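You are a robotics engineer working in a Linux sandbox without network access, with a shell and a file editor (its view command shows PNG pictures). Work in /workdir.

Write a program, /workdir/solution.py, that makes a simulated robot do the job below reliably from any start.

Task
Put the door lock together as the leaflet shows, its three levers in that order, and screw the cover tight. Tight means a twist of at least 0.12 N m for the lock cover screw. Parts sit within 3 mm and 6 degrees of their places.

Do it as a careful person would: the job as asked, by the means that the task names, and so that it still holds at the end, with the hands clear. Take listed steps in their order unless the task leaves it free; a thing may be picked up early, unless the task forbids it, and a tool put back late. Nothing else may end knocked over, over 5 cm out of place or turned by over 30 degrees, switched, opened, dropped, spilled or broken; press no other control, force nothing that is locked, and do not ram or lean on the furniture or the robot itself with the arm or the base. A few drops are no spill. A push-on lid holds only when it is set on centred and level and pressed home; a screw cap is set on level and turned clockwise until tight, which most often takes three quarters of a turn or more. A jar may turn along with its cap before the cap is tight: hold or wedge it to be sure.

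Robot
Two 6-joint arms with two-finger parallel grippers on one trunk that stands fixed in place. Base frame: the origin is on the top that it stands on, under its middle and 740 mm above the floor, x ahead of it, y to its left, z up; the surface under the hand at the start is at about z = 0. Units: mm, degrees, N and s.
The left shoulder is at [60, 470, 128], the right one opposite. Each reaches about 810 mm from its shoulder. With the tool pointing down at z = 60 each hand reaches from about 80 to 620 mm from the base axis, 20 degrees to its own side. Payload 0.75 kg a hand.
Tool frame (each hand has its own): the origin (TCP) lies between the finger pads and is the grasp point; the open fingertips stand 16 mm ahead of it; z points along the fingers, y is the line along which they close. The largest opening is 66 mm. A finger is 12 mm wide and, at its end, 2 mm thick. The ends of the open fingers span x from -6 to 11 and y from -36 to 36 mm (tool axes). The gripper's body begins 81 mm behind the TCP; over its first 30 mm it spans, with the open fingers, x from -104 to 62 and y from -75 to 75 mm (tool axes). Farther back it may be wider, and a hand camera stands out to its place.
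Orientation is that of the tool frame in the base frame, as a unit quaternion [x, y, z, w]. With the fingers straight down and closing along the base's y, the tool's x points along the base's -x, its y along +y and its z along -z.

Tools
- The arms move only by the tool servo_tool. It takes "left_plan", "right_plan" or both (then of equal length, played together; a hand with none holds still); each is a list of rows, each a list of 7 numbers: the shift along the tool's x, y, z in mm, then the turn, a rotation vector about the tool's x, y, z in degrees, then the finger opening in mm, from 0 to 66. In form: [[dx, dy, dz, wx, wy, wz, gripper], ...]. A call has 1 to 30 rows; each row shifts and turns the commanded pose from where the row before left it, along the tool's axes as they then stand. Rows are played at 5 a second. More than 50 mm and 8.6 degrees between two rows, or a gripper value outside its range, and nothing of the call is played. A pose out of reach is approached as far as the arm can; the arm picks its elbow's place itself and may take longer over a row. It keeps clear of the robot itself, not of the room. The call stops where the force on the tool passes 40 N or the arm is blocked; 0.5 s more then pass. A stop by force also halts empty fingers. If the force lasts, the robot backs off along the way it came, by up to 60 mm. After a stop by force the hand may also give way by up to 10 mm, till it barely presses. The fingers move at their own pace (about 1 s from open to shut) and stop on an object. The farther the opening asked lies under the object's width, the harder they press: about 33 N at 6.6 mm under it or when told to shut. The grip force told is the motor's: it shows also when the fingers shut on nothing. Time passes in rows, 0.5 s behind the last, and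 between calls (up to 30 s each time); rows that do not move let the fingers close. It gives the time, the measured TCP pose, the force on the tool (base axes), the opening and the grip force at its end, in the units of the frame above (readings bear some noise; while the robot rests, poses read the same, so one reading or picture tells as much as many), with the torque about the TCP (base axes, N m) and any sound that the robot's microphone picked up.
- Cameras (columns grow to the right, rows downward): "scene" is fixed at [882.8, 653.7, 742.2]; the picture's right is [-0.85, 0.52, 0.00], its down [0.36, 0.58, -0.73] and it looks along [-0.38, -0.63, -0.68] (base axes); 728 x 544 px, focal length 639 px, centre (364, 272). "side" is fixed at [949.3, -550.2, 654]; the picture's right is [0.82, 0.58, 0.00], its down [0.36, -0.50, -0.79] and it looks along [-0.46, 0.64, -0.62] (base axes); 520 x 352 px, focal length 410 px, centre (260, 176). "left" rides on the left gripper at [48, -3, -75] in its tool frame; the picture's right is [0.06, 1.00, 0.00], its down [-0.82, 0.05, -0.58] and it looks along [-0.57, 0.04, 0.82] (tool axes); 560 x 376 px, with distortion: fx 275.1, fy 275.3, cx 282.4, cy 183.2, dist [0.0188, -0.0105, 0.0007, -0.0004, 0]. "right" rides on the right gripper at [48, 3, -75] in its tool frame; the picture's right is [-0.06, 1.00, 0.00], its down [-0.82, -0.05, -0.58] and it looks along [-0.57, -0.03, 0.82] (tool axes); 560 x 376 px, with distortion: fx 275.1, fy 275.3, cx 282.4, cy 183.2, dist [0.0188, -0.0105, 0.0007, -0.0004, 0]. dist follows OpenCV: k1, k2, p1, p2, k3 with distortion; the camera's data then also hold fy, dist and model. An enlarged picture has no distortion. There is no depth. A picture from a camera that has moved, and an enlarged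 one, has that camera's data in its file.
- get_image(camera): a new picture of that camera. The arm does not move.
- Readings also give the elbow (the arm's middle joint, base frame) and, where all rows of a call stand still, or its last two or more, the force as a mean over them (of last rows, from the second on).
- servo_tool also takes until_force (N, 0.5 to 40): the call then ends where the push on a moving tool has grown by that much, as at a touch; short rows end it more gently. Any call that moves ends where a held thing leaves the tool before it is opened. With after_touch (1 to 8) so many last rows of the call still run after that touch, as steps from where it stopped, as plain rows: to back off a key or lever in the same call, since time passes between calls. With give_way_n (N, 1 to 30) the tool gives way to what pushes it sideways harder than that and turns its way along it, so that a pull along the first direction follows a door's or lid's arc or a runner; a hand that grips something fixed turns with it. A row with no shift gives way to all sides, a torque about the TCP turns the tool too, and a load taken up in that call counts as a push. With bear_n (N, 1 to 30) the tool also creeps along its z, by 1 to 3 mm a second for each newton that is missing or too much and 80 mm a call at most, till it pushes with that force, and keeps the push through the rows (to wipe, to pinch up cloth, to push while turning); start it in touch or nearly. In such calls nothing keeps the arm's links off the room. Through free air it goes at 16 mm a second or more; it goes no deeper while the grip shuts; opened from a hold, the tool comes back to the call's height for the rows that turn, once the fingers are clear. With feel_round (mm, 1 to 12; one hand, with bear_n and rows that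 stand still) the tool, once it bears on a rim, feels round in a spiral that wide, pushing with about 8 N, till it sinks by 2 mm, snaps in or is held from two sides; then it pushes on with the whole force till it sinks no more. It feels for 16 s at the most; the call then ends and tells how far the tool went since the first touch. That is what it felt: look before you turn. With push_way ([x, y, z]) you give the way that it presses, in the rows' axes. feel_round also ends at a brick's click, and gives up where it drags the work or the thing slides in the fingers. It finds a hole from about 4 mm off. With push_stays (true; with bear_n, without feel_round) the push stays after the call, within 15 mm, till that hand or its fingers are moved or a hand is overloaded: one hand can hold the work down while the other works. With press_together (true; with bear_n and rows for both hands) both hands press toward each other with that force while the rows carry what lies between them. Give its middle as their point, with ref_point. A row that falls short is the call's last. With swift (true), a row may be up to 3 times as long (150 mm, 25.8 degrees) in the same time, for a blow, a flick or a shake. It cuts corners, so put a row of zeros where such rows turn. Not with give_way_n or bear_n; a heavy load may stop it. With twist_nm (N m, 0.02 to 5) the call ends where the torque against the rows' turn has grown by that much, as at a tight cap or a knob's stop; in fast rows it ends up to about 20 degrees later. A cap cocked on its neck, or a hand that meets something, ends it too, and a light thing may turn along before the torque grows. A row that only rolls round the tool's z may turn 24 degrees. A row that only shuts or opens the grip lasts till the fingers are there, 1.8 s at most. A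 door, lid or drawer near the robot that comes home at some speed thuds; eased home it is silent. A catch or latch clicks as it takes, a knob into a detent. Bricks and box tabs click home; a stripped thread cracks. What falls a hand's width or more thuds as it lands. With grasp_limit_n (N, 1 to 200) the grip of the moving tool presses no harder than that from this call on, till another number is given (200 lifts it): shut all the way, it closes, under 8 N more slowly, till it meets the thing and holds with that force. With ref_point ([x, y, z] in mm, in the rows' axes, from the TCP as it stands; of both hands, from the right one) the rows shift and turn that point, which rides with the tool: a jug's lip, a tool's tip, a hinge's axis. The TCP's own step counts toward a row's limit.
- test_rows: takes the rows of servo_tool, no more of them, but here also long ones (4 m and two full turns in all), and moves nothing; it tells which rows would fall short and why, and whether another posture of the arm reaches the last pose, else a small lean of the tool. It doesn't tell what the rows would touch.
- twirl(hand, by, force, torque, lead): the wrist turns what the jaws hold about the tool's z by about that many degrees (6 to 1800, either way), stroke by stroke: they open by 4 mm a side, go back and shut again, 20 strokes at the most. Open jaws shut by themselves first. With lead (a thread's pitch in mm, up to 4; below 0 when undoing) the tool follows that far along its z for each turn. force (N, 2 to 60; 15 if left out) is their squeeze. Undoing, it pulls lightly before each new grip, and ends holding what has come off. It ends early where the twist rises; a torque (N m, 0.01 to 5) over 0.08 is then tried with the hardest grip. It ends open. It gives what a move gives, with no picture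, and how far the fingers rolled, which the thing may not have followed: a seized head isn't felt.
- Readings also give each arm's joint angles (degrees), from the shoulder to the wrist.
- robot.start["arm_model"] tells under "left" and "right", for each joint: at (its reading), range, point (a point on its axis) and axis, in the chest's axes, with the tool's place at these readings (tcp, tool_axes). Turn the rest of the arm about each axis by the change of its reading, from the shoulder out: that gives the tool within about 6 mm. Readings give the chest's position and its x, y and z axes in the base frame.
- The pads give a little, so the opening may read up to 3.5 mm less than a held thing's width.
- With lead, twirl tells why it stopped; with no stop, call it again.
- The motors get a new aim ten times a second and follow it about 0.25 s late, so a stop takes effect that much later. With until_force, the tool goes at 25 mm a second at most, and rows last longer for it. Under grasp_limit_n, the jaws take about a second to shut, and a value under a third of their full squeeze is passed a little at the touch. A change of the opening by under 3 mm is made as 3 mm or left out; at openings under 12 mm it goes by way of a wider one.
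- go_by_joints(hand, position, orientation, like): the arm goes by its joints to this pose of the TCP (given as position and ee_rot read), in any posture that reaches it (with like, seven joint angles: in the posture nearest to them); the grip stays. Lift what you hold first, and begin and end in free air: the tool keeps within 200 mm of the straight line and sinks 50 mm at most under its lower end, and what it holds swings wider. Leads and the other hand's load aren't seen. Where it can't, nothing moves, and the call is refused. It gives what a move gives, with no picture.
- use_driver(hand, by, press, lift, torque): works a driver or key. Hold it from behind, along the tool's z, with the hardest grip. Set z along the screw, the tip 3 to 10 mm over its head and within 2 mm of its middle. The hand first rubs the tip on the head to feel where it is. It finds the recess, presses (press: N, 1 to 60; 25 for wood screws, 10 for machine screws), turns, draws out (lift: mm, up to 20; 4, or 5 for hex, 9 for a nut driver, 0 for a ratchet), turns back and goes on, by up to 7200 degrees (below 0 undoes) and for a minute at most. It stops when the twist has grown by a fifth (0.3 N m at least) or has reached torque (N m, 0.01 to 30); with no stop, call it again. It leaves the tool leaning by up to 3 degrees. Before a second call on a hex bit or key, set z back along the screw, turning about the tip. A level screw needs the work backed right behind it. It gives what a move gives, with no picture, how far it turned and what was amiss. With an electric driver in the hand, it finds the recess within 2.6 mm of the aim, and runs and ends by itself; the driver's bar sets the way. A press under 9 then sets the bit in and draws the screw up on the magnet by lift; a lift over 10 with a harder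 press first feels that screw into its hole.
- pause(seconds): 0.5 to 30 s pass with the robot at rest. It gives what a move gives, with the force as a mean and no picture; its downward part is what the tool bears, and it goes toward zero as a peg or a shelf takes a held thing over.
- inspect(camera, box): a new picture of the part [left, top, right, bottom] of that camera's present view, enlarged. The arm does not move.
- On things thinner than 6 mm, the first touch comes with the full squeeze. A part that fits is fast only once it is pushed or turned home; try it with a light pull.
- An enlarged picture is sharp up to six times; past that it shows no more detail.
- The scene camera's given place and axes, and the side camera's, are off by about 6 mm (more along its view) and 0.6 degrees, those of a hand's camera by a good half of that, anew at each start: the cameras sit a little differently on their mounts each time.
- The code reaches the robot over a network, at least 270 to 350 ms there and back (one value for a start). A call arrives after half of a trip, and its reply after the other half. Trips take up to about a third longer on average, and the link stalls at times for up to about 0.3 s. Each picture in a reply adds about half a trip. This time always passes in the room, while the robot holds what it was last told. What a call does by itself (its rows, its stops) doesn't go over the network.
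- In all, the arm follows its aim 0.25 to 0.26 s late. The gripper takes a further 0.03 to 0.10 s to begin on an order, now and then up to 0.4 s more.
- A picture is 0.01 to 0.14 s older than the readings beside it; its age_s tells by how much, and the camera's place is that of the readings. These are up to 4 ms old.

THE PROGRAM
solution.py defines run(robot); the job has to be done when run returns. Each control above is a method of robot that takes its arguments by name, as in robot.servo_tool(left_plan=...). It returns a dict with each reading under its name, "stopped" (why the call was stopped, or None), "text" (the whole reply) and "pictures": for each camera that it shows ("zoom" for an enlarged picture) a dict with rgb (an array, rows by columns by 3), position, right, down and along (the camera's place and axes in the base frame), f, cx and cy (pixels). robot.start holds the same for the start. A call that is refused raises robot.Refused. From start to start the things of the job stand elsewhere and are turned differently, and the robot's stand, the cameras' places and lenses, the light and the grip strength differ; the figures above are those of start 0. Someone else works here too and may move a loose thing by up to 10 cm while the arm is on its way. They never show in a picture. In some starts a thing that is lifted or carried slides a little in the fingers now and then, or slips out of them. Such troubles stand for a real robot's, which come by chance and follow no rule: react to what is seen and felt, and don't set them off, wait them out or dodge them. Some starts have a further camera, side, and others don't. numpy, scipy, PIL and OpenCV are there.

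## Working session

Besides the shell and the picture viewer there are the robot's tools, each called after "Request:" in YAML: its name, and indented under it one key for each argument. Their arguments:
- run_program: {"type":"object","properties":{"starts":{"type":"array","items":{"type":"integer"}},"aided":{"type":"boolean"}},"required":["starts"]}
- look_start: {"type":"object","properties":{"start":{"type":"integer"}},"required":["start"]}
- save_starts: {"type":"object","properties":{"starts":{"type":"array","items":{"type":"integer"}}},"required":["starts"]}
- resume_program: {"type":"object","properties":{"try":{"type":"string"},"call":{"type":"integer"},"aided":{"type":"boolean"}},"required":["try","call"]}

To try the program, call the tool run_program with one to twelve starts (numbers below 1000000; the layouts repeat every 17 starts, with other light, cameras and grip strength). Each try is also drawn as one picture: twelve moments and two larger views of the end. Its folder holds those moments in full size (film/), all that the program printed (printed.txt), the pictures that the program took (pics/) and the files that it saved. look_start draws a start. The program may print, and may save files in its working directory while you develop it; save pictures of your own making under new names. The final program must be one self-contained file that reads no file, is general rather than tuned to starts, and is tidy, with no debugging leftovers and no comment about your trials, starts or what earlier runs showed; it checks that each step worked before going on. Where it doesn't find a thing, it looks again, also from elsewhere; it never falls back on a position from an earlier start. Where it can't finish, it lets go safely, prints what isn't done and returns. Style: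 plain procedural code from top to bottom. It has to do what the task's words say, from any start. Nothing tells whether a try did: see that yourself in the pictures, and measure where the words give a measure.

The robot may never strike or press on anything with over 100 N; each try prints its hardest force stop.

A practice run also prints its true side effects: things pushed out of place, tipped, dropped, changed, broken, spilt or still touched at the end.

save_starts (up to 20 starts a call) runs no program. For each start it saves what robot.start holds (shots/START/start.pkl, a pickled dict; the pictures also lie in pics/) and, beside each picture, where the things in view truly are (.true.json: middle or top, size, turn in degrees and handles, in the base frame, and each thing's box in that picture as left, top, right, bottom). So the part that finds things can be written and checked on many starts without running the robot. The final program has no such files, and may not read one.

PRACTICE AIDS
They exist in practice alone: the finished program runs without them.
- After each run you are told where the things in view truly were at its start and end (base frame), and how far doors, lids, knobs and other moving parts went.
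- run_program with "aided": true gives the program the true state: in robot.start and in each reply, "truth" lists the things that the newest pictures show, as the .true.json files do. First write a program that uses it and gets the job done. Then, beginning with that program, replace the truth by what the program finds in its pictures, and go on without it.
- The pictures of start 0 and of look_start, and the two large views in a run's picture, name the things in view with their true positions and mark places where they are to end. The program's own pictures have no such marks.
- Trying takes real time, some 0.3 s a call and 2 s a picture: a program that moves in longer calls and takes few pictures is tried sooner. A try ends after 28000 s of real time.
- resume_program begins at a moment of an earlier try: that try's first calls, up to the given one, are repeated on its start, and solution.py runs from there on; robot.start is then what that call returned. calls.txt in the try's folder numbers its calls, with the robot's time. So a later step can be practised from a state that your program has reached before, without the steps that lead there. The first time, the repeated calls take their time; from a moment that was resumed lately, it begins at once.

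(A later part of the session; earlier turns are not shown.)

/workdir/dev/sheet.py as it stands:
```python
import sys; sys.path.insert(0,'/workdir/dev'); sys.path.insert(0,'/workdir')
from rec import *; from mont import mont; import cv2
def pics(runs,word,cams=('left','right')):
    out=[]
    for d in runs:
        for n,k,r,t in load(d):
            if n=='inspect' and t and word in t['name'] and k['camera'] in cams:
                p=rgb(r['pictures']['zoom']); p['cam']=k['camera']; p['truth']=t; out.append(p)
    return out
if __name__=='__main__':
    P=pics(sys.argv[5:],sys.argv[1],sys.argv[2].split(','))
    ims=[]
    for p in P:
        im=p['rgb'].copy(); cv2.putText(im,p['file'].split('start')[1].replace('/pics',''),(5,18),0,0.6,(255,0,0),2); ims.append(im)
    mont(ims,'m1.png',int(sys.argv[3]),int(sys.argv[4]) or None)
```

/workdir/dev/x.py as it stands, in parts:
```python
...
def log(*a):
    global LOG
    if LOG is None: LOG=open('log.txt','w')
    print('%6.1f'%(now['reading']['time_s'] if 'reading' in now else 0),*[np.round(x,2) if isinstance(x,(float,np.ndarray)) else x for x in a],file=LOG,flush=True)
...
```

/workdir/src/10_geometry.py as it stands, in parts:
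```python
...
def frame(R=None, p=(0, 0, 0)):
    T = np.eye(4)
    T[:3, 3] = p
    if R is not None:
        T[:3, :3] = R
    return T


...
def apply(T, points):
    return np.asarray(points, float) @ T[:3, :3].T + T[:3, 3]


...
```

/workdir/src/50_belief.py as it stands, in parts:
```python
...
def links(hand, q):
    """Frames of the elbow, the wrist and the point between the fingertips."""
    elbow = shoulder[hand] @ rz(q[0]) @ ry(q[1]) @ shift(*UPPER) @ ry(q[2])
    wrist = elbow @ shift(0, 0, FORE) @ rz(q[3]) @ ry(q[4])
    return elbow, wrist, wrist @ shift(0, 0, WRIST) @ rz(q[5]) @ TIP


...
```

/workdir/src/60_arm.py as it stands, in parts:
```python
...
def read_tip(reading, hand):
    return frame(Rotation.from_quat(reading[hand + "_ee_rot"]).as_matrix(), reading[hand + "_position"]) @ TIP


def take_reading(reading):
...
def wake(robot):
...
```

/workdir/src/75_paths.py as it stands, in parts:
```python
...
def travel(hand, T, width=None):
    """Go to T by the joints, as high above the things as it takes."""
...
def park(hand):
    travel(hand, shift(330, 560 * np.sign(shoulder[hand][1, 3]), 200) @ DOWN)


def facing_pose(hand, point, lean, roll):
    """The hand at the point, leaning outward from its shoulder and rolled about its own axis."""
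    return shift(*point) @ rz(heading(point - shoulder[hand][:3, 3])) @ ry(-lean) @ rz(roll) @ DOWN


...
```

```bash
cd /workdir; cat runs/008_start0/log.txt
```

```text
   8.6 1 c [ 0.1   0.15 -0.1   0.1   0.1   0.1 ] j [ 0.   0.1  0.1  0.  -0.1  0. ] c-j [ 0.1   0.05 -0.2   0.1   0.2   0.1 ]
   9.9 1 c [ 0.2  0.3 -0.2  0.2  0.2  0.2] j [ 0.   0.2  0.2  0.1 -0.1  0. ] c-j [ 0.2  0.1 -0.4  0.1  0.3  0.2]
  11.1 1 c [ 0.3   0.45 -0.3   0.3   0.3   0.3 ] j [0.  0.4 0.2 0.1 0.  0. ] c-j [ 0.3   0.05 -0.5   0.2   0.3   0.3 ]
  12.3 1 c [ 0.4  0.6 -0.4  0.4  0.4  0.4] j [0.  0.7 0.2 0.2 0.5 0. ] c-j [ 0.4 -0.1 -0.6  0.2 -0.1  0.4]
  13.6 1 c [ 0.5   0.75 -0.5   0.5   0.5   0.5 ] j [0.1 0.8 0.2 0.2 0.5 0. ] c-j [ 0.4  -0.05 -0.7   0.3  -0.    0.5 ]
  14.8 1 c [ 0.6  0.9 -0.6  0.6  0.6  0.6] j [0.4 0.9 0.1 0.2 0.5 0.2] c-j [ 0.2 -0.  -0.7  0.4  0.1  0.4]
  16.1 1 c [ 0.7   1.05 -0.7   0.7   0.7   0.7 ] j [ 0.4  1.2 -0.2  0.5  0.9  0.3] c-j [ 0.3  -0.15 -0.5   0.2  -0.2   0.4 ]
  17.4 1 c [ 0.8  1.2 -0.8  0.8  0.8  0.8] j [ 0.4  1.2 -0.2  0.5  0.7  0.3] c-j [ 0.4 -0.  -0.6  0.3  0.1  0.5]
  18.6 1 c [ 0.9   1.35 -0.9   0.9   0.9   0.9 ] j [ 0.5  1.5 -0.3  0.8  0.9  0.6] c-j [ 0.4  -0.15 -0.6   0.1  -0.    0.3 ]
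  19.8 1 c [ 1.   1.5 -1.   1.   1.   1. ] j [ 0.7  1.6 -0.4  0.8  0.9  0.9] c-j [ 0.3 -0.1 -0.6  0.2  0.1  0.1]
  21.0 1 c [ 1.1   1.65 -1.1   1.1   1.1   1.1 ] j [ 0.7  1.9 -0.7  1.   1.4  0.9] c-j [ 0.4  -0.25 -0.4   0.1  -0.3   0.2 ]
  22.2 1 c [ 1.2  1.8 -1.2  1.2  1.2  1.2] j [ 0.8  1.9 -0.7  1.   1.3  0.9] c-j [ 0.4 -0.1 -0.5  0.2 -0.1  0.3]
  23.5 1 c [ 1.3   1.95 -1.3   1.3   1.3   1.3 ] j [ 0.9  1.9 -0.7  1.   1.2  0.9] c-j [ 0.4   0.05 -0.6   0.3   0.1   0.4 ]
  24.8 1 c [ 1.4  2.1 -1.4  1.4  1.4  1.4] j [ 0.9  2.  -0.7  1.2  1.3  0.9] c-j [ 0.5  0.1 -0.7  0.2  0.1  0.5]
  26.0 1 c [ 1.3   1.95 -1.3   1.3   1.3   1.3 ] j [ 0.9  2.1 -0.8  1.2  1.3  0.9] c-j [ 0.4  -0.15 -0.5   0.1  -0.    0.4 ]
  27.2 1 c [ 1.2  1.8 -1.2  1.2  1.2  1.2] j [ 0.9  2.1 -0.8  1.3  1.2  0.9] c-j [ 0.3 -0.3 -0.4 -0.1 -0.   0.3]
  28.4 1 c [ 1.1   1.65 -1.1   1.1   1.1   1.1 ] j [ 0.9  2.1 -0.8  1.3  1.2  0.9] c-j [ 0.2  -0.45 -0.3  -0.2  -0.1   0.2 ]
  29.6 1 c [ 1.   1.5 -1.   1.   1.   1. ] j [ 0.9  2.1 -0.8  1.   0.8  0.9] c-j [ 0.1 -0.6 -0.2  0.   0.2  0.1]
  30.9 1 c [ 0.9   1.35 -0.9   0.9   0.9   0.9 ] j [ 0.9  2.1 -0.8  1.   0.8  0.9] c-j [ 0.   -0.75 -0.1  -0.1   0.1   0.  ]
  32.1 1 c [ 0.8  1.2 -0.8  0.8  0.8  0.8] j [ 0.7  2.1 -0.7  1.   1.   0.8] c-j [ 0.1 -0.9 -0.1 -0.2 -0.2  0. ]
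  33.3 1 c [ 0.7   1.05 -0.7   0.7   0.7   0.7 ] j [ 0.7  2.1 -0.7  0.8  0.8  0.8] c-j [ 0.   -1.05  0.   -0.1  -0.1  -0.1 ]
  34.5 1 c [ 0.6  0.9 -0.6  0.6  0.6  0.6] j [ 0.6  2.1 -0.7  0.6  0.7  0.8] c-j [ 0.  -1.2  0.1  0.  -0.1 -0.2]
  35.8 1 c [ 0.5   0.75 -0.5   0.5   0.5   0.5 ] j [ 0.5  2.  -0.7  0.6  0.7  0.8] c-j [ 0.   -1.25  0.2  -0.1  -0.2  -0.3 ]
  37.0 1 c [ 0.4  0.6 -0.4  0.4  0.4  0.4] j [ 0.4  2.  -0.4  0.6  0.3  0.2] c-j [ 0.  -1.4  0.  -0.2  0.1  0.2]
  38.2 1 c [ 0.3   0.45 -0.3   0.3   0.3   0.3 ] j [ 0.3  1.9 -0.4  0.6  0.3  0.2] c-j [ 0.   -1.45  0.1  -0.3  -0.    0.1 ]
  39.5 1 c [ 0.2  0.3 -0.2  0.2  0.2  0.2] j [ 0.3  1.6 -0.1  0.1  0.   0.1] c-j [-0.1 -1.3 -0.1  0.1  0.2  0.1]
  40.7 1 c [ 0.1   0.15 -0.1   0.1   0.1   0.1 ] j [ 0.3  1.5 -0.1  0.1  0.   0.1] c-j [-0.2  -1.35  0.    0.    0.1   0.  ]
  41.9 1 c [0. 0. 0. 0. 0. 0.] j [0.1 1.4 0.  0.1 0.  0.1] c-j [-0.1 -1.4  0.  -0.1  0.  -0.1]
  43.1 1 c [-0.1  -0.15  0.1  -0.1  -0.1  -0.1 ] j [-0.1  1.3  0.   0.1  0.   0. ] c-j [ 0.   -1.45  0.1  -0.2  -0.1  -0.1 ]
  44.4 1 c [-0.2 -0.3  0.2 -0.2 -0.2 -0.2] j [-0.1  1.   0.3 -0.4 -0.3 -0.1] c-j [-0.1 -1.3 -0.1  0.2  0.1 -0.1]
  45.6 1 c [-0.3  -0.45  0.3  -0.3  -0.3  -0.3 ] j [-0.1  1.   0.4 -0.4 -0.3 -0.1] c-j [-0.2  -1.45 -0.1   0.1   0.   -0.2 ]
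  46.9 1 c [-0.4 -0.6  0.4 -0.4 -0.4 -0.4] j [-0.3  0.8  0.4 -0.4 -0.3 -0.1] c-j [-0.1 -1.4 -0.   0.  -0.1 -0.3]
  48.1 1 c [-0.5  -0.75  0.5  -0.5  -0.5  -0.5 ] j [-0.5  0.8  0.4 -0.4 -0.3 -0.3] c-j [-0.   -1.55  0.1  -0.1  -0.2  -0.2 ]
  49.3 1 c [-0.6 -0.9  0.6 -0.6 -0.6 -0.6] j [-0.5  0.7  0.5 -0.7 -0.5 -0.5] c-j [-0.1 -1.6  0.1  0.1 -0.1 -0.1]
  50.5 1 c [-0.7  -1.05  0.7  -0.7  -0.7  -0.7 ] j [-0.6  0.5  0.6 -0.7 -0.6 -0.5] c-j [-0.1  -1.55  0.1   0.   -0.1  -0.2 ]
  51.8 1 c [-0.8 -1.2  0.8 -0.8 -0.8 -0.8] j [-0.6  0.4  0.6 -0.7 -0.6 -0.5] c-j [-0.2 -1.6  0.2 -0.1 -0.2 -0.3]
  53.0 1 c [-0.9  -1.35  0.9  -0.9  -0.9  -0.9 ] j [-0.8  0.2  0.8 -1.1 -0.9 -0.7] c-j [-0.1  -1.55  0.1   0.2   0.   -0.2 ]
  54.2 1 c [-1.  -1.5  1.  -1.  -1.  -1. ] j [-0.9  0.2  0.8 -1.1 -0.9 -0.7] c-j [-0.1 -1.7  0.2  0.1 -0.1 -0.3]
  55.4 1 c [-1.1  -1.65  1.1  -1.1  -1.1  -1.1 ] j [-1.   0.1  0.9 -1.1 -0.9 -0.8] c-j [-0.1  -1.75  0.2  -0.   -0.2  -0.3 ]
  56.6 1 c [-1.2 -1.8  1.2 -1.2 -1.2 -1.2] j [-1.1 -0.2  0.9 -1.1 -0.9 -1.3] c-j [-0.1 -1.6  0.3 -0.1 -0.3  0.1]
  57.9 1 c [-1.3  -1.95  1.3  -1.3  -1.3  -1.3 ] j [-1.1 -0.7  1.4 -1.5 -1.4 -1.3] c-j [-0.2  -1.25 -0.1   0.2   0.1  -0.  ]
  59.1 1 c [-1.4 -2.1  1.4 -1.4 -1.4 -1.4] j [-1.2 -0.7  1.4 -1.5 -1.4 -1.3] c-j [-0.2 -1.4 -0.   0.1  0.  -0.1]
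  60.3 1 c [-1.3  -1.95  1.3  -1.3  -1.3  -1.3 ] j [-1.2 -0.7  1.5 -1.5 -1.4 -1.3] c-j [-0.1  -1.25 -0.2   0.2   0.1  -0.  ]
  61.5 1 c [-1.2 -1.8  1.2 -1.2 -1.2 -1.2] j [-1.2 -0.7  1.5 -1.4 -1.  -1.3] c-j [-0.  -1.1 -0.3  0.2 -0.2  0.1]
  62.7 1 c [-1.1  -1.65  1.1  -1.1  -1.1  -1.1 ] j [-1.2 -0.8  1.5 -1.4 -1.  -1.3] c-j [ 0.1  -0.85 -0.4   0.3  -0.1   0.2 ]
  64.0 1 c [-1.  -1.5  1.  -1.  -1.  -1. ] j [-1.2 -0.8  1.5 -1.4 -1.1 -1.3] c-j [ 0.2 -0.7 -0.5  0.4  0.1  0.3]
  65.3 1 c [-0.9  -1.35  0.9  -0.9  -0.9  -0.9 ] j [-1.2 -0.8  1.5 -1.3 -1.  -1.3] c-j [ 0.3  -0.55 -0.6   0.4   0.1   0.4 ]
  66.5 1 c [-0.8 -1.2  0.8 -0.8 -0.8 -0.8] j [-1.1 -0.8  1.4 -1.3 -1.  -1.3] c-j [ 0.3 -0.4 -0.6  0.5  0.2  0.5]
  67.7 1 c [-0.7  -1.05  0.7  -0.7  -0.7  -0.7 ] j [-1.1 -0.8  1.4 -0.8 -0.8 -1.3] c-j [ 0.4  -0.25 -0.7   0.1   0.1   0.6 ]
  69.0 1 c [-0.6 -0.9  0.6 -0.6 -0.6 -0.6] j [-1.  -0.8  1.4 -0.8 -0.8 -1.3] c-j [ 0.4 -0.1 -0.8  0.2  0.2  0.7]
  70.3 1 c [-0.5  -0.75  0.5  -0.5  -0.5  -0.5 ] j [-0.8 -0.8  1.4 -0.8 -0.8 -1.2] c-j [ 0.3   0.05 -0.9   0.3   0.3   0.7 ]
  71.5 1 c [-0.4 -0.6  0.4 -0.4 -0.4 -0.4] j [-0.8 -0.4  1.  -0.6 -0.3 -0.9] c-j [ 0.4 -0.2 -0.6  0.2 -0.1  0.5]
  72.7 1 c [-0.3  -0.45  0.3  -0.3  -0.3  -0.3 ] j [-0.6 -0.4  1.  -0.6 -0.4 -0.7] c-j [ 0.3  -0.05 -0.7   0.3   0.1   0.4 ]
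  74.0 1 c [-0.2 -0.3  0.2 -0.2 -0.2 -0.2] j [-0.5 -0.4  0.9 -0.6 -0.4 -0.5] c-j [ 0.3  0.1 -0.7  0.4  0.2  0.3]
  75.3 1 c [-0.1  -0.15  0.1  -0.1  -0.1  -0.1 ] j [-0.5 -0.1  0.9 -0.3 -0.1 -0.5] c-j [ 0.4  -0.05 -0.8   0.2   0.    0.4 ]
  76.5 1 c [ 0.  0.  0. -0.  0.  0.] j [-0.4 -0.1  0.9 -0.3 -0.2 -0.5] c-j [ 0.4  0.1 -0.9  0.3  0.2  0.5]
  77.7 1 c [ 0.1   0.15 -0.1   0.1   0.1   0.1 ] j [-0.2 -0.1  0.9 -0.3 -0.2 -0.4] c-j [ 0.3   0.25 -1.    0.4   0.3   0.5 ]
  78.9 1 c [ 0.2  0.3 -0.2  0.2  0.2  0.2] j [-0.2  0.3  0.7 -0.1  0.1 -0.1] c-j [ 0.4  0.  -0.9  0.3  0.1  0.3]
  80.1 1 c [ 0.3   0.45 -0.3   0.3   0.3   0.3 ] j [-0.1  0.5  0.6 -0.1  0.1  0.1] c-j [ 0.4  -0.05 -0.9   0.4   0.2   0.2 ]
  81.3 1 c [ 0.4  0.6 -0.4  0.4  0.4  0.4] j [0.1 0.9 0.1 0.2 0.4 0.2] c-j [ 0.3 -0.3 -0.5  0.2 -0.   0.2]
  82.5 1 c [ 0.5   0.75 -0.5   0.5   0.5   0.5 ] j [0.1 0.9 0.1 0.2 0.2 0.2] c-j [ 0.4  -0.15 -0.6   0.3   0.3   0.3 ]
  83.7 1 c [ 0.6  0.9 -0.6  0.6  0.6  0.6] j [0.2 1.  0.1 0.5 0.6 0.3] c-j [ 0.4 -0.1 -0.7  0.1 -0.   0.3]
  85.0 1 c [ 0.7   1.05 -0.7   0.7   0.7   0.7 ] j [0.3 1.2 0.  0.5 0.6 0.3] c-j [ 0.4  -0.15 -0.7   0.2   0.1   0.4 ]
  86.2 1 c [ 0.8  1.2 -0.8  0.8  0.8  0.8] j [ 0.4  1.2 -0.1  0.5  0.6  0.3] c-j [ 0.4 -0.  -0.7  0.3  0.2  0.5]
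  86.2 single q4
  87.4 1 c [ 0.8  1.2 -0.8  0.8  0.9  0.8] j [ 0.4  1.3 -0.2  0.8  1.1  0.4] c-j [ 0.4 -0.1 -0.6 -0.  -0.2  0.4]
  88.6 1 c [ 0.8  1.2 -0.8  0.8  1.   0.8] j [ 0.4  1.3 -0.3  0.8  1.1  0.4] c-j [ 0.4 -0.1 -0.5 -0.  -0.1  0.4]
  90.0 1 c [ 0.8  1.2 -0.8  0.8  1.1  0.8] j [ 0.5  1.3 -0.3  0.8  1.1  0.4] c-j [ 0.3 -0.1 -0.5 -0.  -0.   0.4]
  91.3 1 c [ 0.8  1.2 -0.8  0.8  1.2  0.8] j [ 0.5  1.4 -0.3  0.8  1.2  0.4] c-j [ 0.3 -0.2 -0.5 -0.  -0.   0.4]
  92.5 1 c [ 0.8  1.2 -0.8  0.8  1.3  0.8] j [ 0.5  1.4 -0.3  0.8  1.2  0.4] c-j [ 0.3 -0.2 -0.5 -0.   0.1  0.4]
  93.7 1 c [ 0.8  1.2 -0.8  0.8  1.4  0.8] j [ 0.5  1.4 -0.3  0.8  1.2  0.4] c-j [ 0.3 -0.2 -0.5 -0.   0.2  0.4]
  95.0 1 c [ 0.8  1.2 -0.8  0.8  1.5  0.8] j [ 0.5  1.4 -0.3  0.8  1.2  0.4] c-j [ 0.3 -0.2 -0.5 -0.   0.3  0.4]
  96.2 1 c [ 0.8  1.2 -0.8  0.8  1.6  0.8] j [ 0.5  1.4 -0.3  0.8  1.2  0.4] c-j [ 0.3 -0.2 -0.5 -0.   0.4  0.4]
  97.5 1 c [ 0.8  1.2 -0.8  0.8  1.5  0.8] j [ 0.5  1.4 -0.3  0.8  1.2  0.4] c-j [ 0.3 -0.2 -0.5 -0.   0.3  0.4]
  98.8 1 c [ 0.8  1.2 -0.8  0.8  1.4  0.8] j [ 0.5  1.4 -0.3  0.8  1.2  0.4] c-j [ 0.3 -0.2 -0.5 -0.   0.2  0.4]
 100.0 1 c [ 0.8  1.2 -0.8  0.8  1.3  0.8] j [ 0.5  1.4 -0.3  0.8  1.2  0.4] c-j [ 0.3 -0.2 -0.5 -0.   0.1  0.4]
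 101.3 1 c [ 0.8  1.2 -0.8  0.8  1.2  0.8] j [ 0.5  1.4 -0.3  0.8  1.3  0.4] c-j [ 0.3 -0.2 -0.5 -0.  -0.1  0.4]
 102.5 1 c [ 0.8  1.2 -0.8  0.8  1.1  0.8] j [ 0.5  1.4 -0.4  0.8  1.3  0.4] c-j [ 0.3 -0.2 -0.4 -0.  -0.2  0.4]
 103.7 1 c [ 0.8  1.2 -0.8  0.8  1.   0.8] j [ 0.5  1.4 -0.4  0.8  1.3  0.4] c-j [ 0.3 -0.2 -0.4 -0.  -0.3  0.4]
 105.0 1 c [ 0.8  1.2 -0.8  0.8  0.9  0.8] j [ 0.5  1.5 -0.4  0.8  1.2  0.4] c-j [ 0.3 -0.3 -0.4 -0.  -0.3  0.4]
 106.2 1 c [ 0.8  1.2 -0.8  0.8  0.8  0.8] j [ 0.5  1.5 -0.5  0.8  1.2  0.4] c-j [ 0.3 -0.3 -0.3 -0.  -0.4  0.4]
 107.4 1 c [ 0.8  1.2 -0.8  0.8  0.7  0.8] j [ 0.5  1.5 -0.5  0.8  1.2  0.4] c-j [ 0.3 -0.3 -0.3 -0.  -0.5  0.4]
 108.6 1 c [ 0.8  1.2 -0.8  0.8  0.6  0.8] j [ 0.5  1.6 -0.6  0.8  1.2  0.4] c-j [ 0.3 -0.4 -0.2 -0.  -0.6  0.4]
 109.9 1 c [ 0.8  1.2 -0.8  0.8  0.5  0.8] j [ 0.6  1.6 -0.6  0.8  1.2  0.4] c-j [ 0.2 -0.4 -0.2 -0.  -0.7  0.4]
 111.1 1 c [ 0.8  1.2 -0.8  0.8  0.4  0.8] j [ 0.6  1.6 -0.7  0.8  0.2  0.4] c-j [ 0.2 -0.4 -0.1 -0.   0.2  0.4]
 112.3 1 c [ 0.8  1.2 -0.8  0.8  0.3  0.8] j [ 0.6  1.6 -0.7  0.8  0.3  0.4] c-j [ 0.2 -0.4 -0.1 -0.  -0.   0.4]
 113.5 1 c [ 0.8  1.2 -0.8  0.8  0.2  0.8] j [ 0.6  1.6 -0.7  0.8  0.3  0.4] c-j [ 0.2 -0.4 -0.1 -0.  -0.1  0.4]
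 114.8 1 c [ 0.8  1.2 -0.8  0.8  0.1  0.8] j [ 0.6  1.6 -0.7  0.8  0.4  0.4] c-j [ 0.2 -0.4 -0.1 -0.  -0.3  0.4]
 116.0 1 c [ 0.8  1.2 -0.8  0.8  0.   0.8] j [ 0.6  1.7 -0.7  0.8  0.   0.4] c-j [ 0.2 -0.5 -0.1 -0.   0.   0.4]
 117.2 1 c [ 0.8  1.2 -0.8  0.8  0.1  0.8] j [ 0.6  1.7 -0.6  0.8 -0.1  0.4] c-j [ 0.2 -0.5 -0.2 -0.   0.2  0.4]
 118.5 1 c [ 0.8  1.2 -0.8  0.8  0.2  0.8] j [ 0.6  1.7 -0.6  0.8 -0.1  0.4] c-j [ 0.2 -0.5 -0.2 -0.   0.3  0.4]
 119.7 1 c [ 0.8  1.2 -0.8  0.8  0.3  0.8] j [ 0.6  1.7 -0.6  0.8 -0.1  0.4] c-j [ 0.2 -0.5 -0.2 -0.   0.4  0.4]
 120.9 1 c [ 0.8  1.2 -0.8  0.8  0.4  0.8] j [ 0.6  1.7 -0.5  0.8  0.   0.4] c-j [ 0.2 -0.5 -0.3 -0.   0.4  0.4]
 122.2 1 c [ 0.8  1.2 -0.8  0.8  0.5  0.8] j [ 0.6  1.7 -0.5  0.8  0.   0.4] c-j [ 0.2 -0.5 -0.3 -0.   0.5  0.4]
 123.4 1 c [ 0.8  1.2 -0.8  0.8  0.6  0.8] j [ 0.6  1.7 -0.5  0.6  0.7  0.4] c-j [ 0.2 -0.5 -0.3  0.2 -0.1  0.4]
 124.8 1 c [ 0.8  1.2 -0.8  0.8  0.7  0.8] j [ 0.6  1.7 -0.5  0.6  0.7  0.4] c-j [ 0.2 -0.5 -0.3  0.2 -0.   0.4]
 126.0 1 c [ 0.8  1.2 -0.8  0.8  0.8  0.8] j [ 0.6  1.7 -0.5  0.6  0.7  0.4] c-j [ 0.2 -0.5 -0.3  0.2  0.1  0.4]
 126.0 ramps 1
 127.2 1 c [ 1.8  3.2 -2.8  2.3  2.3  2.3] j [ 1.4  3.2 -1.9  2.   2.1  2. ] c-j [ 0.4 -0.  -0.9  0.3  0.2  0.3]
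 128.4 1 c [ 2.8  5.2 -4.8  3.8  3.8  3.8] j [ 2.5  5.2 -4.   3.5  3.6  3.2] c-j [ 0.3 -0.  -0.8  0.3  0.2  0.6]
 129.6 1 c [ 3.8  7.2 -6.8  5.3  5.3  5.3] j [ 3.4  7.4 -6.3  5.2  5.4  4.8] c-j [ 0.4 -0.2 -0.5  0.1 -0.1  0.5]
 130.9 1 c [ 2.8  5.2 -4.8  3.8  3.8  3.8] j [ 2.8  7.1 -5.5  4.1  4.3  3.9] c-j [ 0.  -1.9  0.7 -0.3 -0.5 -0.1]
 132.1 1 c [ 1.8  3.2 -2.8  2.3  2.3  2.3] j [ 1.9  4.6 -2.8  2.3  2.3  2.5] c-j [-0.1 -1.4  0.  -0.  -0.  -0.2]
 133.3 1 c [ 0.8  1.2 -0.8  0.8  0.8  0.8] j [ 0.8  2.6 -0.9  0.7  0.9  1.2] c-j [ 0.  -1.4  0.1  0.1 -0.1 -0.4]
 134.6 1 c [ 1.8  3.2 -2.8  2.3  2.3  2.3] j [ 1.7  3.  -1.6  2.   1.9  2.2] c-j [ 0.1  0.2 -1.2  0.3  0.4  0.1]
 135.8 1 c [ 0.8  1.2 -0.8  0.8  0.8  0.8] j [ 0.9  2.4 -0.7  0.7  0.8  1.4] c-j [-0.1 -1.2 -0.1  0.1 -0.  -0.6]
 135.8 ramps 3
 137.4 3 c [ 1.8  3.2 -2.8  2.3  2.3  2.3] j [ 1.5  3.4 -2.2  2.1  2.3  2.1] c-j [ 0.3 -0.2 -0.6  0.2 -0.   0.2]
 139.0 3 c [ 2.8  5.2 -4.8  3.8  3.8  3.8] j [ 2.5  5.3 -4.   3.7  3.7  3.6] c-j [ 0.3 -0.1 -0.8  0.1  0.1  0.2]
 140.7 3 c [ 3.8  7.2 -6.8  5.3  5.3  5.3] j [ 3.4  7.1 -5.7  5.   5.1  4.7] c-j [ 0.4  0.1 -1.1  0.3  0.2  0.6]
 142.3 3 c [ 2.8  5.2 -4.8  3.8  3.8  3.8] j [ 2.8  7.  -5.4  3.9  4.3  3.8] c-j [ 0.  -1.8  0.6 -0.1 -0.5  0. ]
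 144.0 3 c [ 1.8  3.2 -2.8  2.3  2.3  2.3] j [ 1.9  4.8 -3.1  2.2  2.7  2.6] c-j [-0.1 -1.6  0.3  0.1 -0.4 -0.3]
 145.6 3 c [ 0.8  1.2 -0.8  0.8  0.8  0.8] j [ 0.8  2.5 -0.6  1.1  0.8  0.7] c-j [ 0.  -1.3 -0.2 -0.3 -0.   0.1]
 147.3 3 c [ 1.8  3.2 -2.8  2.3  2.3  2.3] j [ 1.4  3.3 -2.   2.1  2.2  2. ] c-j [ 0.4 -0.1 -0.8  0.2  0.1  0.3]
 148.9 3 c [ 0.8  1.2 -0.8  0.8  0.8  0.8] j [ 0.9  2.7 -1.   0.9  1.1  1.2] c-j [-0.1 -1.5  0.2 -0.1 -0.3 -0.4]
 148.9 ramps 8
 151.6 8 c [ 1.8  3.2 -2.8  2.3  2.3  2.3] j [ 1.5  3.3 -2.2  2.   2.4  1.8] c-j [ 0.3 -0.1 -0.6  0.3 -0.1  0.5]
 154.2 8 c [ 2.8  5.2 -4.8  3.8  3.8  3.8] j [ 2.4  5.2 -3.9  3.6  3.6  3.1] c-j [ 0.4 -0.  -0.9  0.2  0.2  0.7]
 156.8 8 c [ 3.8  7.2 -6.8  5.3  5.3  5.3] j [ 3.5  7.3 -6.1  5.   5.4  5. ] c-j [ 0.3 -0.1 -0.7  0.3 -0.1  0.3]
 159.5 8 c [ 2.8  5.2 -4.8  3.8  3.8  3.8] j [ 2.8  6.9 -4.9  3.8  3.9  3.9] c-j [ 0.  -1.7  0.1 -0.  -0.1 -0.1]
 162.2 8 c [ 1.8  3.2 -2.8  2.3  2.3  2.3] j [ 1.9  4.4 -2.6  2.5  2.2  2.3] c-j [-0.1 -1.2 -0.2 -0.2  0.1  0. ]
 164.8 8 c [ 0.8  1.2 -0.8  0.8  0.8  0.8] j [ 1.   2.7 -1.   0.6  1.2  1.1] c-j [-0.2 -1.5  0.2  0.2 -0.4 -0.3]
 167.4 8 c [ 1.8  3.2 -2.8  2.3  2.3  2.3] j [ 1.4  3.  -1.6  2.   1.9  1.7] c-j [ 0.4  0.2 -1.2  0.3  0.4  0.6]
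 170.0 8 c [ 0.8  1.2 -0.8  0.8  0.8  0.8] j [ 0.7  2.7 -1.   1.2  1.1  0.8] c-j [ 0.1 -1.5  0.2 -0.4 -0.3  0. ]
```

```bash
cd /workdir
cat > solution.py <<'E'
import sys; sys.path.insert(0,'/workdir/dev')
from x import *
def jr(r,hand): return np.delete(r[hand + "_joint angles"], 2) * ((-1, 1, 1, -1, 1, -1) if hand == "left" else 1)
def run(robot):
    robot=rec.Rec(robot); wake(robot); rng=np.random.default_rng(0)
    h='right'; park('left'); travel(h,facing_pose(h,np.array([450,-180,110.]),5,30))
    c=joints[h]+sag(joints[h])+slack[h]
    F=frame(rz(joints[h][0])[:3,:3])
    def pos(): return apply(inv(F),read_tip(now['reading'],h)[:3,3])
    def go(*tos,rest=1):
        nonlocal c
        P=[links(h,q)[2] for q in [c,*tos]]; c=tos[-1]; p0=pos()
        r=take_reading(robot.servo_tool(right_plan=[row(A,B,66) for A,B in zip(P,P[1:]+P[-1:]*rest)]))
        return c-joints[h],pos()-p0
    S=[]
    for s in (1,-1,-1,1,1,-1,-1,1): S.append(go(c+s*np.array([1,2,-2,1.5,1.5,1.5]))[0])
    mid=np.mean(S,0); log('mid',mid,'sag',sag(joints[h]),'half',np.mean(np.array(S)*np.array([1,-1,-1,1,1,-1,-1,1])[:,None],0))
    def centre(): log('centre',go(joints[h]+mid)[1])
    for k,lever,backs in ((4,215,(1.0,2.0)),(3,215,(1.0,2.0)),(0,480,(.6,1.2)),(2,330,(1.5,))):
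        for back in backs:
            centre(); e=np.eye(6)[k]; out=[]; base=c.copy(); p0=pos()
            for i in range(8):
                t=base+e*rng.uniform(-.3,.3); s,d=go(t-e*back,t-e*back,t); out.append((s-mid)[k]); 
                log('   ',k,back,s-mid,d)
            log('joint',k,'back',back,np.mean(out),np.std(out),'mm',np.std(out)*np.radians(lever))
    for n in (1,4,4,8):
        centre(); e=np.eye(6)[1]
        for s_ in (1,-1):
            q0=joints[h].copy(); s,d=go(*np.linspace(c,c+e*s_*(1.2+(.7 if s_>0 else 1.4)),n+1)[1:]); log('q1',n,joints[h]-q0,d)
E
```

```text
(no output)
```

Request:
run_program:
  starts: [0,5]
  aided: true

```text
start 0: the program ran to its end; ended at 138 s after 85 calls; force stops 0; side effects: none; picture: runs/009_start0/film.png
truly, at the start (base frame, mm): rim lock case middle [482.0, 22.0, 25.0], turned -151.0 degrees; latch bolt middle [326.0, -237.0, 14.0], turned 140.0 degrees; latch spring middle [382.0, -165.0, 14.0], turned 77.0 degrees; spindle follower middle [405.0, -319.0, 17.0], turned -101.0 degrees; dead bolt middle [430.0, -220.0, 25.0], turned 90.0 degrees; brass lock lever middle [530.0, -272.0, 19.0], turned 90.0 degrees; blued lock lever middle [485.0, -272.0, 19.0], turned 90.0 degrees; copper lock lever middle [575.0, -272.0, 19.0], turned 90.0 degrees; lock cover middle [500.0, 390.0, 19.0], turned -101.0 degrees; lock cover screw middle [483.0, 269.0, 13.0], turned 119.0 degrees; lock cover screw middle [458.0, 172.0, 4.0], turned 117.0 degrees; lock leaflet middle [179.0, 97.0, 133.0], turned 91.0 degrees; short screwdriver middle [380.0, 346.0, 57.0], turned -78.0 degrees; lock cover board middle [461.0, 299.0, 23.0], turned 97.0 degrees; lock parts board middle [470.0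, -220.0, 9.0], turned 90.0 degrees
truly, at the end (base frame, mm): rim lock case middle [482.0, 22.0, 25.0], turned -151.0 degrees; latch bolt middle [326.0, -237.0, 14.0], turned 140.0 degrees; latch spring middle [382.0, -165.0, 14.0], turned 77.0 degrees; spindle follower middle [405.0, -319.0, 17.0], turned -101.0 degrees; dead bolt middle [430.0, -220.0, 25.0], turned 90.0 degrees; brass lock lever middle [530.0, -272.0, 19.0], turned 90.0 degrees; blued lock lever middle [485.0, -272.0, 19.0], turned 90.0 degrees; copper lock lever middle [575.0, -272.0, 19.0], turned 90.0 degrees; lock cover middle [500.0, 390.0, 19.0], turned -101.0 degrees; lock cover screw middle [483.0, 269.0, 13.0], turned 119.0 degrees; lock cover screw middle [458.0, 172.0, 4.0], turned 117.0 degrees; lock parts board middle [470.0, -220.0, 9.0], turned 90.0 degrees; short screwdriver middle [380.0, 346.0, 57.0], turned -78.0 degrees; laser level middle [230.0, 870.0, 95.0], turned -90.0 degrees; lock cover board middle [461.0, 299.0, 23.0], turned 97.0 degrees; lock leaflet middle [179.0, 97.0, 133.0], turned 91.0 degrees

start 5: the program ran to its end; ended at 140 s after 85 calls; force stops 0; side effects: none; picture: runs/009_start5/film.png
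truly, at the start (base frame, mm): rim lock case middle [403.0, 101.0, 25.0], turned -172.0 degrees; latch bolt middle [344.0, -125.0, 16.0], turned -124.0 degrees; latch spring middle [540.0, -108.0, 14.0], turned 113.0 degrees; spindle follower middle [507.0, -167.0, 17.0], turned -174.0 degrees; dead bolt middle [435.0, -206.0, 25.0], turned 79.0 degrees; brass lock lever middle [543.0, -241.0, 19.0], turned 95.0 degrees; blued lock lever middle [498.0, -245.0, 19.0], turned 95.0 degrees; copper lock lever middle [588.0, -237.0, 19.0], turned 95.0 degrees; lock cover middle [602.0, 436.0, 18.0], turned -31.0 degrees; lock cover screw middle [602.0, 278.0, 13.0], turned -130.0 degrees; lock cover screw middle [481.0, 248.0, 4.0], turned -5.0 degrees; lock leaflet middle [159.0, 65.0, 133.0], turned 91.0 degrees; short screwdriver middle [427.0, 429.0, 57.0], turned -94.0 degrees; lock cover board middle [491.0, 361.0, 23.0], turned 81.0 degrees
truly, at the end (base frame, mm): rim lock case middle [403.0, 101.0, 25.0], turned -172.0 degrees; latch bolt middle [344.0, -125.0, 16.0], turned -124.0 degrees; latch spring middle [540.0, -108.0, 14.0], turned 113.0 degrees; spindle follower middle [507.0, -167.0, 17.0], turned -174.0 degrees; dead bolt middle [435.0, -206.0, 25.0], turned 79.0 degrees; brass lock lever middle [543.0, -241.0, 19.0], turned 95.0 degrees; blued lock lever middle [498.0, -245.0, 19.0], turned 95.0 degrees; copper lock lever middle [588.0, -237.0, 19.0], turned 95.0 degrees; lock cover middle [602.0, 436.0, 18.0], turned -31.0 degrees; lock cover screw middle [602.0, 278.0, 13.0], turned -130.0 degrees; lock cover screw middle [481.0, 248.0, 4.0], turned -5.0 degrees; lock parts board middle [479.0, -195.0, 9.0], turned 95.0 degrees; short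 screwdriver middle [427.0, 429.0, 57.0], turned -94.0 degrees; lock cover board middle [491.0, 361.0, 23.0], turned 81.0 degrees; lock leaflet middle [159.0, 65.0, 133.0], turned 91.0 degrees; laser level middle [230.0, 920.0, 95.0], turned -90.0 degrees
```

```bash
cd /workdir; cat runs/009_start0/log.txt; grep -v '     [0-9] ' runs/009_start5/log.txt
```

```text
  17.4 mid [-0.02 -1.5  -0.48  0.2   0.09  0.04] sag [ 0.   -1.3  -0.57  0.   -0.04  0.  ] half [ 0.17  0.78 -0.57  0.16  0.27  0.36]
  18.6 centre [-0.62  0.06  0.1 ]
  20.2     4 1.0 [ 0.    0.07 -0.07  0.01  0.19  0.  ] [ 0.73 -0.13  0.19]
  21.8     4 1.0 [-0.02  0.12 -0.18  0.04  0.61 -0.03] [ 1.86  0.09 -0.01]
  23.5     4 1.0 [-0.01  0.14 -0.3   0.03  0.45 -0.02] [-0.59 -0.08 -0.5 ]
  25.2     4 1.0 [-0.    0.1  -0.23  0.04  0.52 -0.02] [ 0.61 -0.06  0.1 ]
  26.8     4 1.0 [ 0.    0.08 -0.24 -0.11  0.46 -0.03] [-2.08  0.48 -0.39]
  28.5     4 1.0 [-0.01  0.02 -0.1   0.    0.34 -0.02] [-0.07 -0.25  0.11]
  30.1     4 1.0 [-0.01  0.12 -0.25  0.    0.19 -0.02] [-0.5 -0.   0.1]
  31.7     4 1.0 [-0.03  0.05 -0.09 -0.    0.06 -0.09] [-0.06  0.14  0.2 ]
  31.7 joint 4 back 1.0 0.35 0.18 mm 0.66
  32.9 centre [ 0.  -0.   0.1]
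  34.5     4 2.0 [-0.02  0.09 -0.28  0.03  0.79  0.03] [ 1.58  0.05 -0.61]
  36.1     4 2.0 [ 0.01  0.04 -0.22 -0.1   0.67 -0.07] [-1.06  0.26 -0.2 ]
  37.8     4 2.0 [-0.    0.09 -0.24 -0.12  0.23  0.03] [-1.47  0.16  0.21]
  39.4     4 2.0 [-0.02  0.08 -0.15  0.04  0.57  0.03] [ 3.54 -0.5   0.68]
  41.0     4 2.0 [ 0.03  0.16 -0.26 -0.    0.31  0.03] [-3.41 -0.23 -0.18]
  42.7     4 2.0 [-0.03  0.08 -0.05  0.02  0.04  0.03] [1.82 0.46 0.49]
  44.3     4 2.0 [ 0.    0.09 -0.1  -0.12  0.27  0.09] [-0.94  0.19 -0.2 ]
  46.0     4 2.0 [ 0.02  0.14 -0.13 -0.1   0.15  0.11] [ 0.67 -0.2   0.29]
  46.0 joint 4 back 2.0 0.38 0.25 mm 0.94
  47.2 centre [0.  0.  0.1]
  48.8     3 1.0 [ 0.05  0.08 -0.1  -0.25  0.15 -0.  ] [0.15 1.29 0.08]
  50.5     3 1.0 [ 0.02  0.05 -0.06 -0.21  0.13  0.08] [ 0.08 -0.63  0.01]
  52.1     3 1.0 [-0.02 -0.02  0.08 -0.01 -0.18 -0.05] [-0.53 -0.87  0.02]
  53.7     3 1.0 [-0.01  0.01  0.02  0.31  0.07 -0.  ] [ 0.62 -0.99  0.  ]
  55.3     3 1.0 [-0.01  0.09 -0.11  0.22  0.45 -0.04] [ 0.88 -0.5   0.1 ]
  57.0     3 1.0 [ 0.01  0.03 -0.17 -0.08  0.59 -0.02] [ 0.22  1.06 -0.81]
  58.6     3 1.0 [-0.02  0.09 -0.28  0.24  0.41 -0.06] [-1.19  0.34 -0.09]
  60.2     3 1.0 [-0.03  0.02 -0.18 -0.02  0.4  -0.  ] [ 0.38  0.91 -0.11]
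  60.2 joint 3 back 1.0 0.03 0.2 mm 0.74
  61.5 centre [0.42 0.02 0.09]
  63.1     3 2.0 [ 0.04  0.08 -0.15  0.08  0.19 -0.06] [-0.41 -0.37 -0.19]
  64.7     3 2.0 [ 0.07  0.04 -0.03  0.06  0.33  0.03] [ 1.09 -0.68  0.4 ]
  66.4     3 2.0 [ 0.02  0.08 -0.07 -0.04  0.36  0.01] [-0.06  2.05  0.08]
  68.0     3 2.0 [-0.02  0.08 -0.08  0.07  0.25 -0.06] [-0.45 -0.09 -0.09]
  69.6     3 2.0 [ 0.    0.1  -0.11  0.24  0.12 -0.03] [-0.63 -1.4   0.01]
  71.2     3 2.0 [-0.01  0.02  0.01 -0.02  0.09 -0.08] [ 0.44  0.99 -0.01]
  72.8     3 2.0 [ 0.01  0.13 -0.22  0.13  0.43  0.  ] [ 0.23 -0.66 -0.2 ]
  74.4     3 2.0 [-0.    0.03  0.04  0.29 -0.08 -0.09] [-0.74 -1.11  0.32]
  74.4 joint 3 back 2.0 0.1 0.11 mm 0.4
  75.7 centre [0.09 0.11 0.09]
  77.3     0 0.6 [ 0.41  0.09 -0.18 -0.15  0.2   0.09] [-0.23 -4.94 -0.2 ]
  78.9     0 0.6 [ 0.3   0.1  -0.19 -0.12  0.21  0.04] [0.03 3.84 0.  ]
  80.5     0 0.6 [ 0.11 -0.    0.    0.24 -0.01 -0.12] [ 0.04 -0.65  0.11]
  82.1     0 0.6 [ 0.27  0.08 -0.04  0.1   0.06  0.05] [ 0.11 -2.02  0.49]
  83.8     0 0.6 [ 0.23  0.1  -0.03  0.11  0.04  0.05] [-0.04  1.27  0.2 ]
  85.4     0 0.6 [ 0.15 -0.    0.12  0.12 -0.13 -0.02] [ 0.09  2.65 -0.1 ]
  87.0     0 0.6 [ 0.22  0.07  0.02  0.13  0.02 -0.07] [ 0.09 -0.42  0.1 ]
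  88.8     0 0.6 [0.2  0.09 0.   0.11 0.02 0.  ] [-0.12 -2.65  0.1 ]
  88.8 joint 0 back 0.6 0.24 0.09 mm 0.74
  90.0 centre [-0.11  0.03  0.01]
  91.7     0 1.2 [ 0.24 -0.03  0.08 -0.01 -0.05 -0.06] [ 0.27 -1.64  0.19]
  93.3     0 1.2 [ 0.24 -0.01  0.03 -0.01  0.1  -0.06] [ 0.29 -1.32 -0.1 ]
  95.0     0 1.2 [ 0.22 -0.04  0.1  -0.12  0.07 -0.07] [0.22 1.99 0.1 ]
  96.7     0 1.2 [ 0.2   0.01  0.03  0.01  0.42 -0.12] [ 0.97 -1.69  0.2 ]
  98.3     0 1.2 [ 0.14  0.02 -0.06  0.01  0.38 -0.06] [-0.51  0.85 -0.4 ]
 100.0     0 1.2 [ 0.37  0.06 -0.14 -0.09  0.65 -0.01] [ 0.65  0.97 -0.01]
 101.7     0 1.2 [ 0.37 -0.03  0.03 -0.14  0.01 -0.  ] [-1.71 -3.2  -0.09]
 103.3     0 1.2 [ 0.26  0.02 -0.03  0.12  0.23 -0.  ] [0.63 2.   0.2 ]
 103.3 joint 0 back 1.2 0.25 0.07 mm 0.62
 104.5 centre [-0.36  0.1   0.31]
 106.1     2 1.5 [-0.03  0.01 -0.06  0.04  0.49  0.03] [ 3.12 -0.03  0.98]
 107.8     2 1.5 [ 0.03 -0.04 -0.22 -0.    0.57  0.18] [-2.62 -0.28 -3.69]
 109.5     2 1.5 [-0.03  0.    0.1   0.13  0.41  0.09] [ 1.06 -0.03  2.2 ]
 111.1     2 1.5 [-0.01  0.02 -0.18  0.03  0.46 -0.02] [0.43 0.24 0.39]
 112.7     2 1.5 [ 0.    0.03  0.09  0.02  0.44 -0.01] [-0.59 -0.08 -0.5 ]
 114.3     2 1.5 [-0.01  0.11 -0.12  0.02  0.2  -0.01] [0.45 0.06 2.1 ]
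 115.9     2 1.5 [0.02 0.04 0.18 0.03 0.38 0.07] [ 1.25 -0.26  0.2 ]
 117.6     2 1.5 [ 0.02  0.03 -0.16  0.02  0.38  0.08] [-1.06  0.   -1.3 ]
 117.6 joint 2 back 1.5 -0.04 0.14 mm 0.81
 118.9 centre [-0.22  0.04  0.  ]
 120.1 q1 1 [ 0.05  1.05  0.06 -0.09 -0.3   0.15] [ 0.39  0.15 -9.18]
 121.3 q1 1 [-0.01 -1.08 -0.01  0.08  0.17 -0.04] [-0.12  0.18  9.18]
 122.5 centre [ 0.44 -0.16 -0.9 ]
 124.4 q1 4 [ 0.04  1.25 -0.02 -0.06  0.03  0.07] [ -0.6    0.17 -10.57]
 126.2 q1 4 [-0.05 -1.05 -0.06  0.09  0.41 -0.09] [-0.78 -0.12  9.08]
 127.4 centre [ 0.8  -0.21  0.2 ]
 129.2 q1 4 [ 0.02  1.12 -0.05  0.16 -0.27 -0.02] [ 0.75  0.69 -9.19]
 131.1 q1 4 [-0.04 -1.01  0.02  0.1   0.52 -0.07] [-1.59  0.06  8.29]
 132.3 centre [-0.51 -0.17 -0.29]
 134.9 q1 8 [ 0.02  1.16  0.09  0.15 -0.57 -0.01] [  1.15   0.67 -10.19]
 137.5 q1 8 [-0.05 -1.2  -0.08 -0.27  0.49  0.01] [-0.88 -1.38 10.49]
  18.6 mid [-0.02 -1.63  0.02 -0.13 -0.07  0.03] sag [ 0.   -1.3  -0.58  0.   -0.04  0.  ] half [ 0.17  0.83 -0.68  0.15  0.21  0.35]
  19.8 centre [0.28 0.04 0.2 ]
  33.2 joint 4 back 1.0 0.28 0.19 mm 0.7
  34.5 centre [0.  0.  0.1]
  47.9 joint 4 back 2.0 0.24 0.15 mm 0.58
  49.1 centre [ 0.94 -0.17 -0.01]
  62.1 joint 3 back 1.0 0.22 0.09 mm 0.34
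  63.4 centre [-0.24  0.21 -0.  ]
  76.6 joint 3 back 2.0 0.21 0.09 mm 0.33
  77.8 centre [0.14 0.02 0.2 ]
  90.8 joint 0 back 0.6 0.28 0.1 mm 0.87
  92.0 centre [1.44 0.11 0.19]
 105.2 joint 0 back 1.2 0.14 0.12 mm 0.97
 106.4 centre [ 1.26 -0.13  0.29]
 119.5 joint 2 back 1.5 0.59 0.13 mm 0.76
 120.8 centre [-0.47  0.08 -0.1 ]
 122.1 q1 1 [ 0.02  1.43 -0.09 -0.06 -0.19  0.04] [  0.75  -0.08 -11.78]
 123.3 q1 1 [-0.08 -1.01  0.    0.2   0.08 -0.13] [-0.02  0.01  8.68]
 124.6 centre [0.89 0.25 0.2 ]
 126.4 q1 4 [0.01 1.53 0.06 0.1  0.24 0.05] [ -1.72   0.44 -13.67]
 128.3 q1 4 [-0.04 -1.28 -0.17 -0.08 -0.15 -0.09] [ 1.83 -0.7  12.07]
 129.5 centre [0.83 0.17 1.2 ]
 131.3 q1 4 [ 0.04  1.61  0.05 -0.14  0.07 -0.01] [ -1.05  -0.11 -14.26]
 133.2 q1 4 [-0.03 -1.27  0.    0.04 -0.12  0.05] [ 0.91 -0.13 10.97]
 134.5 centre [ 1.4  -0.11  0.39]
 137.1 q1 8 [-0.    1.39 -0.11 -0.14  0.45  0.  ] [ -1.71  -0.49 -11.66]
 139.7 q1 8 [-0.02 -1.01 -0.16  0.29  0.01 -0.07] [1.16 0.83 9.66]
```

```bash
cd /workdir
python dev/sheet.py tile scene 4 500 runs/007_start0; cp m1.png m2.png; python dev/sheet.py whole scene,side 3 660 runs/007_start0 runs/007_start1 runs/007_start3
```

```text
(no output)
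```

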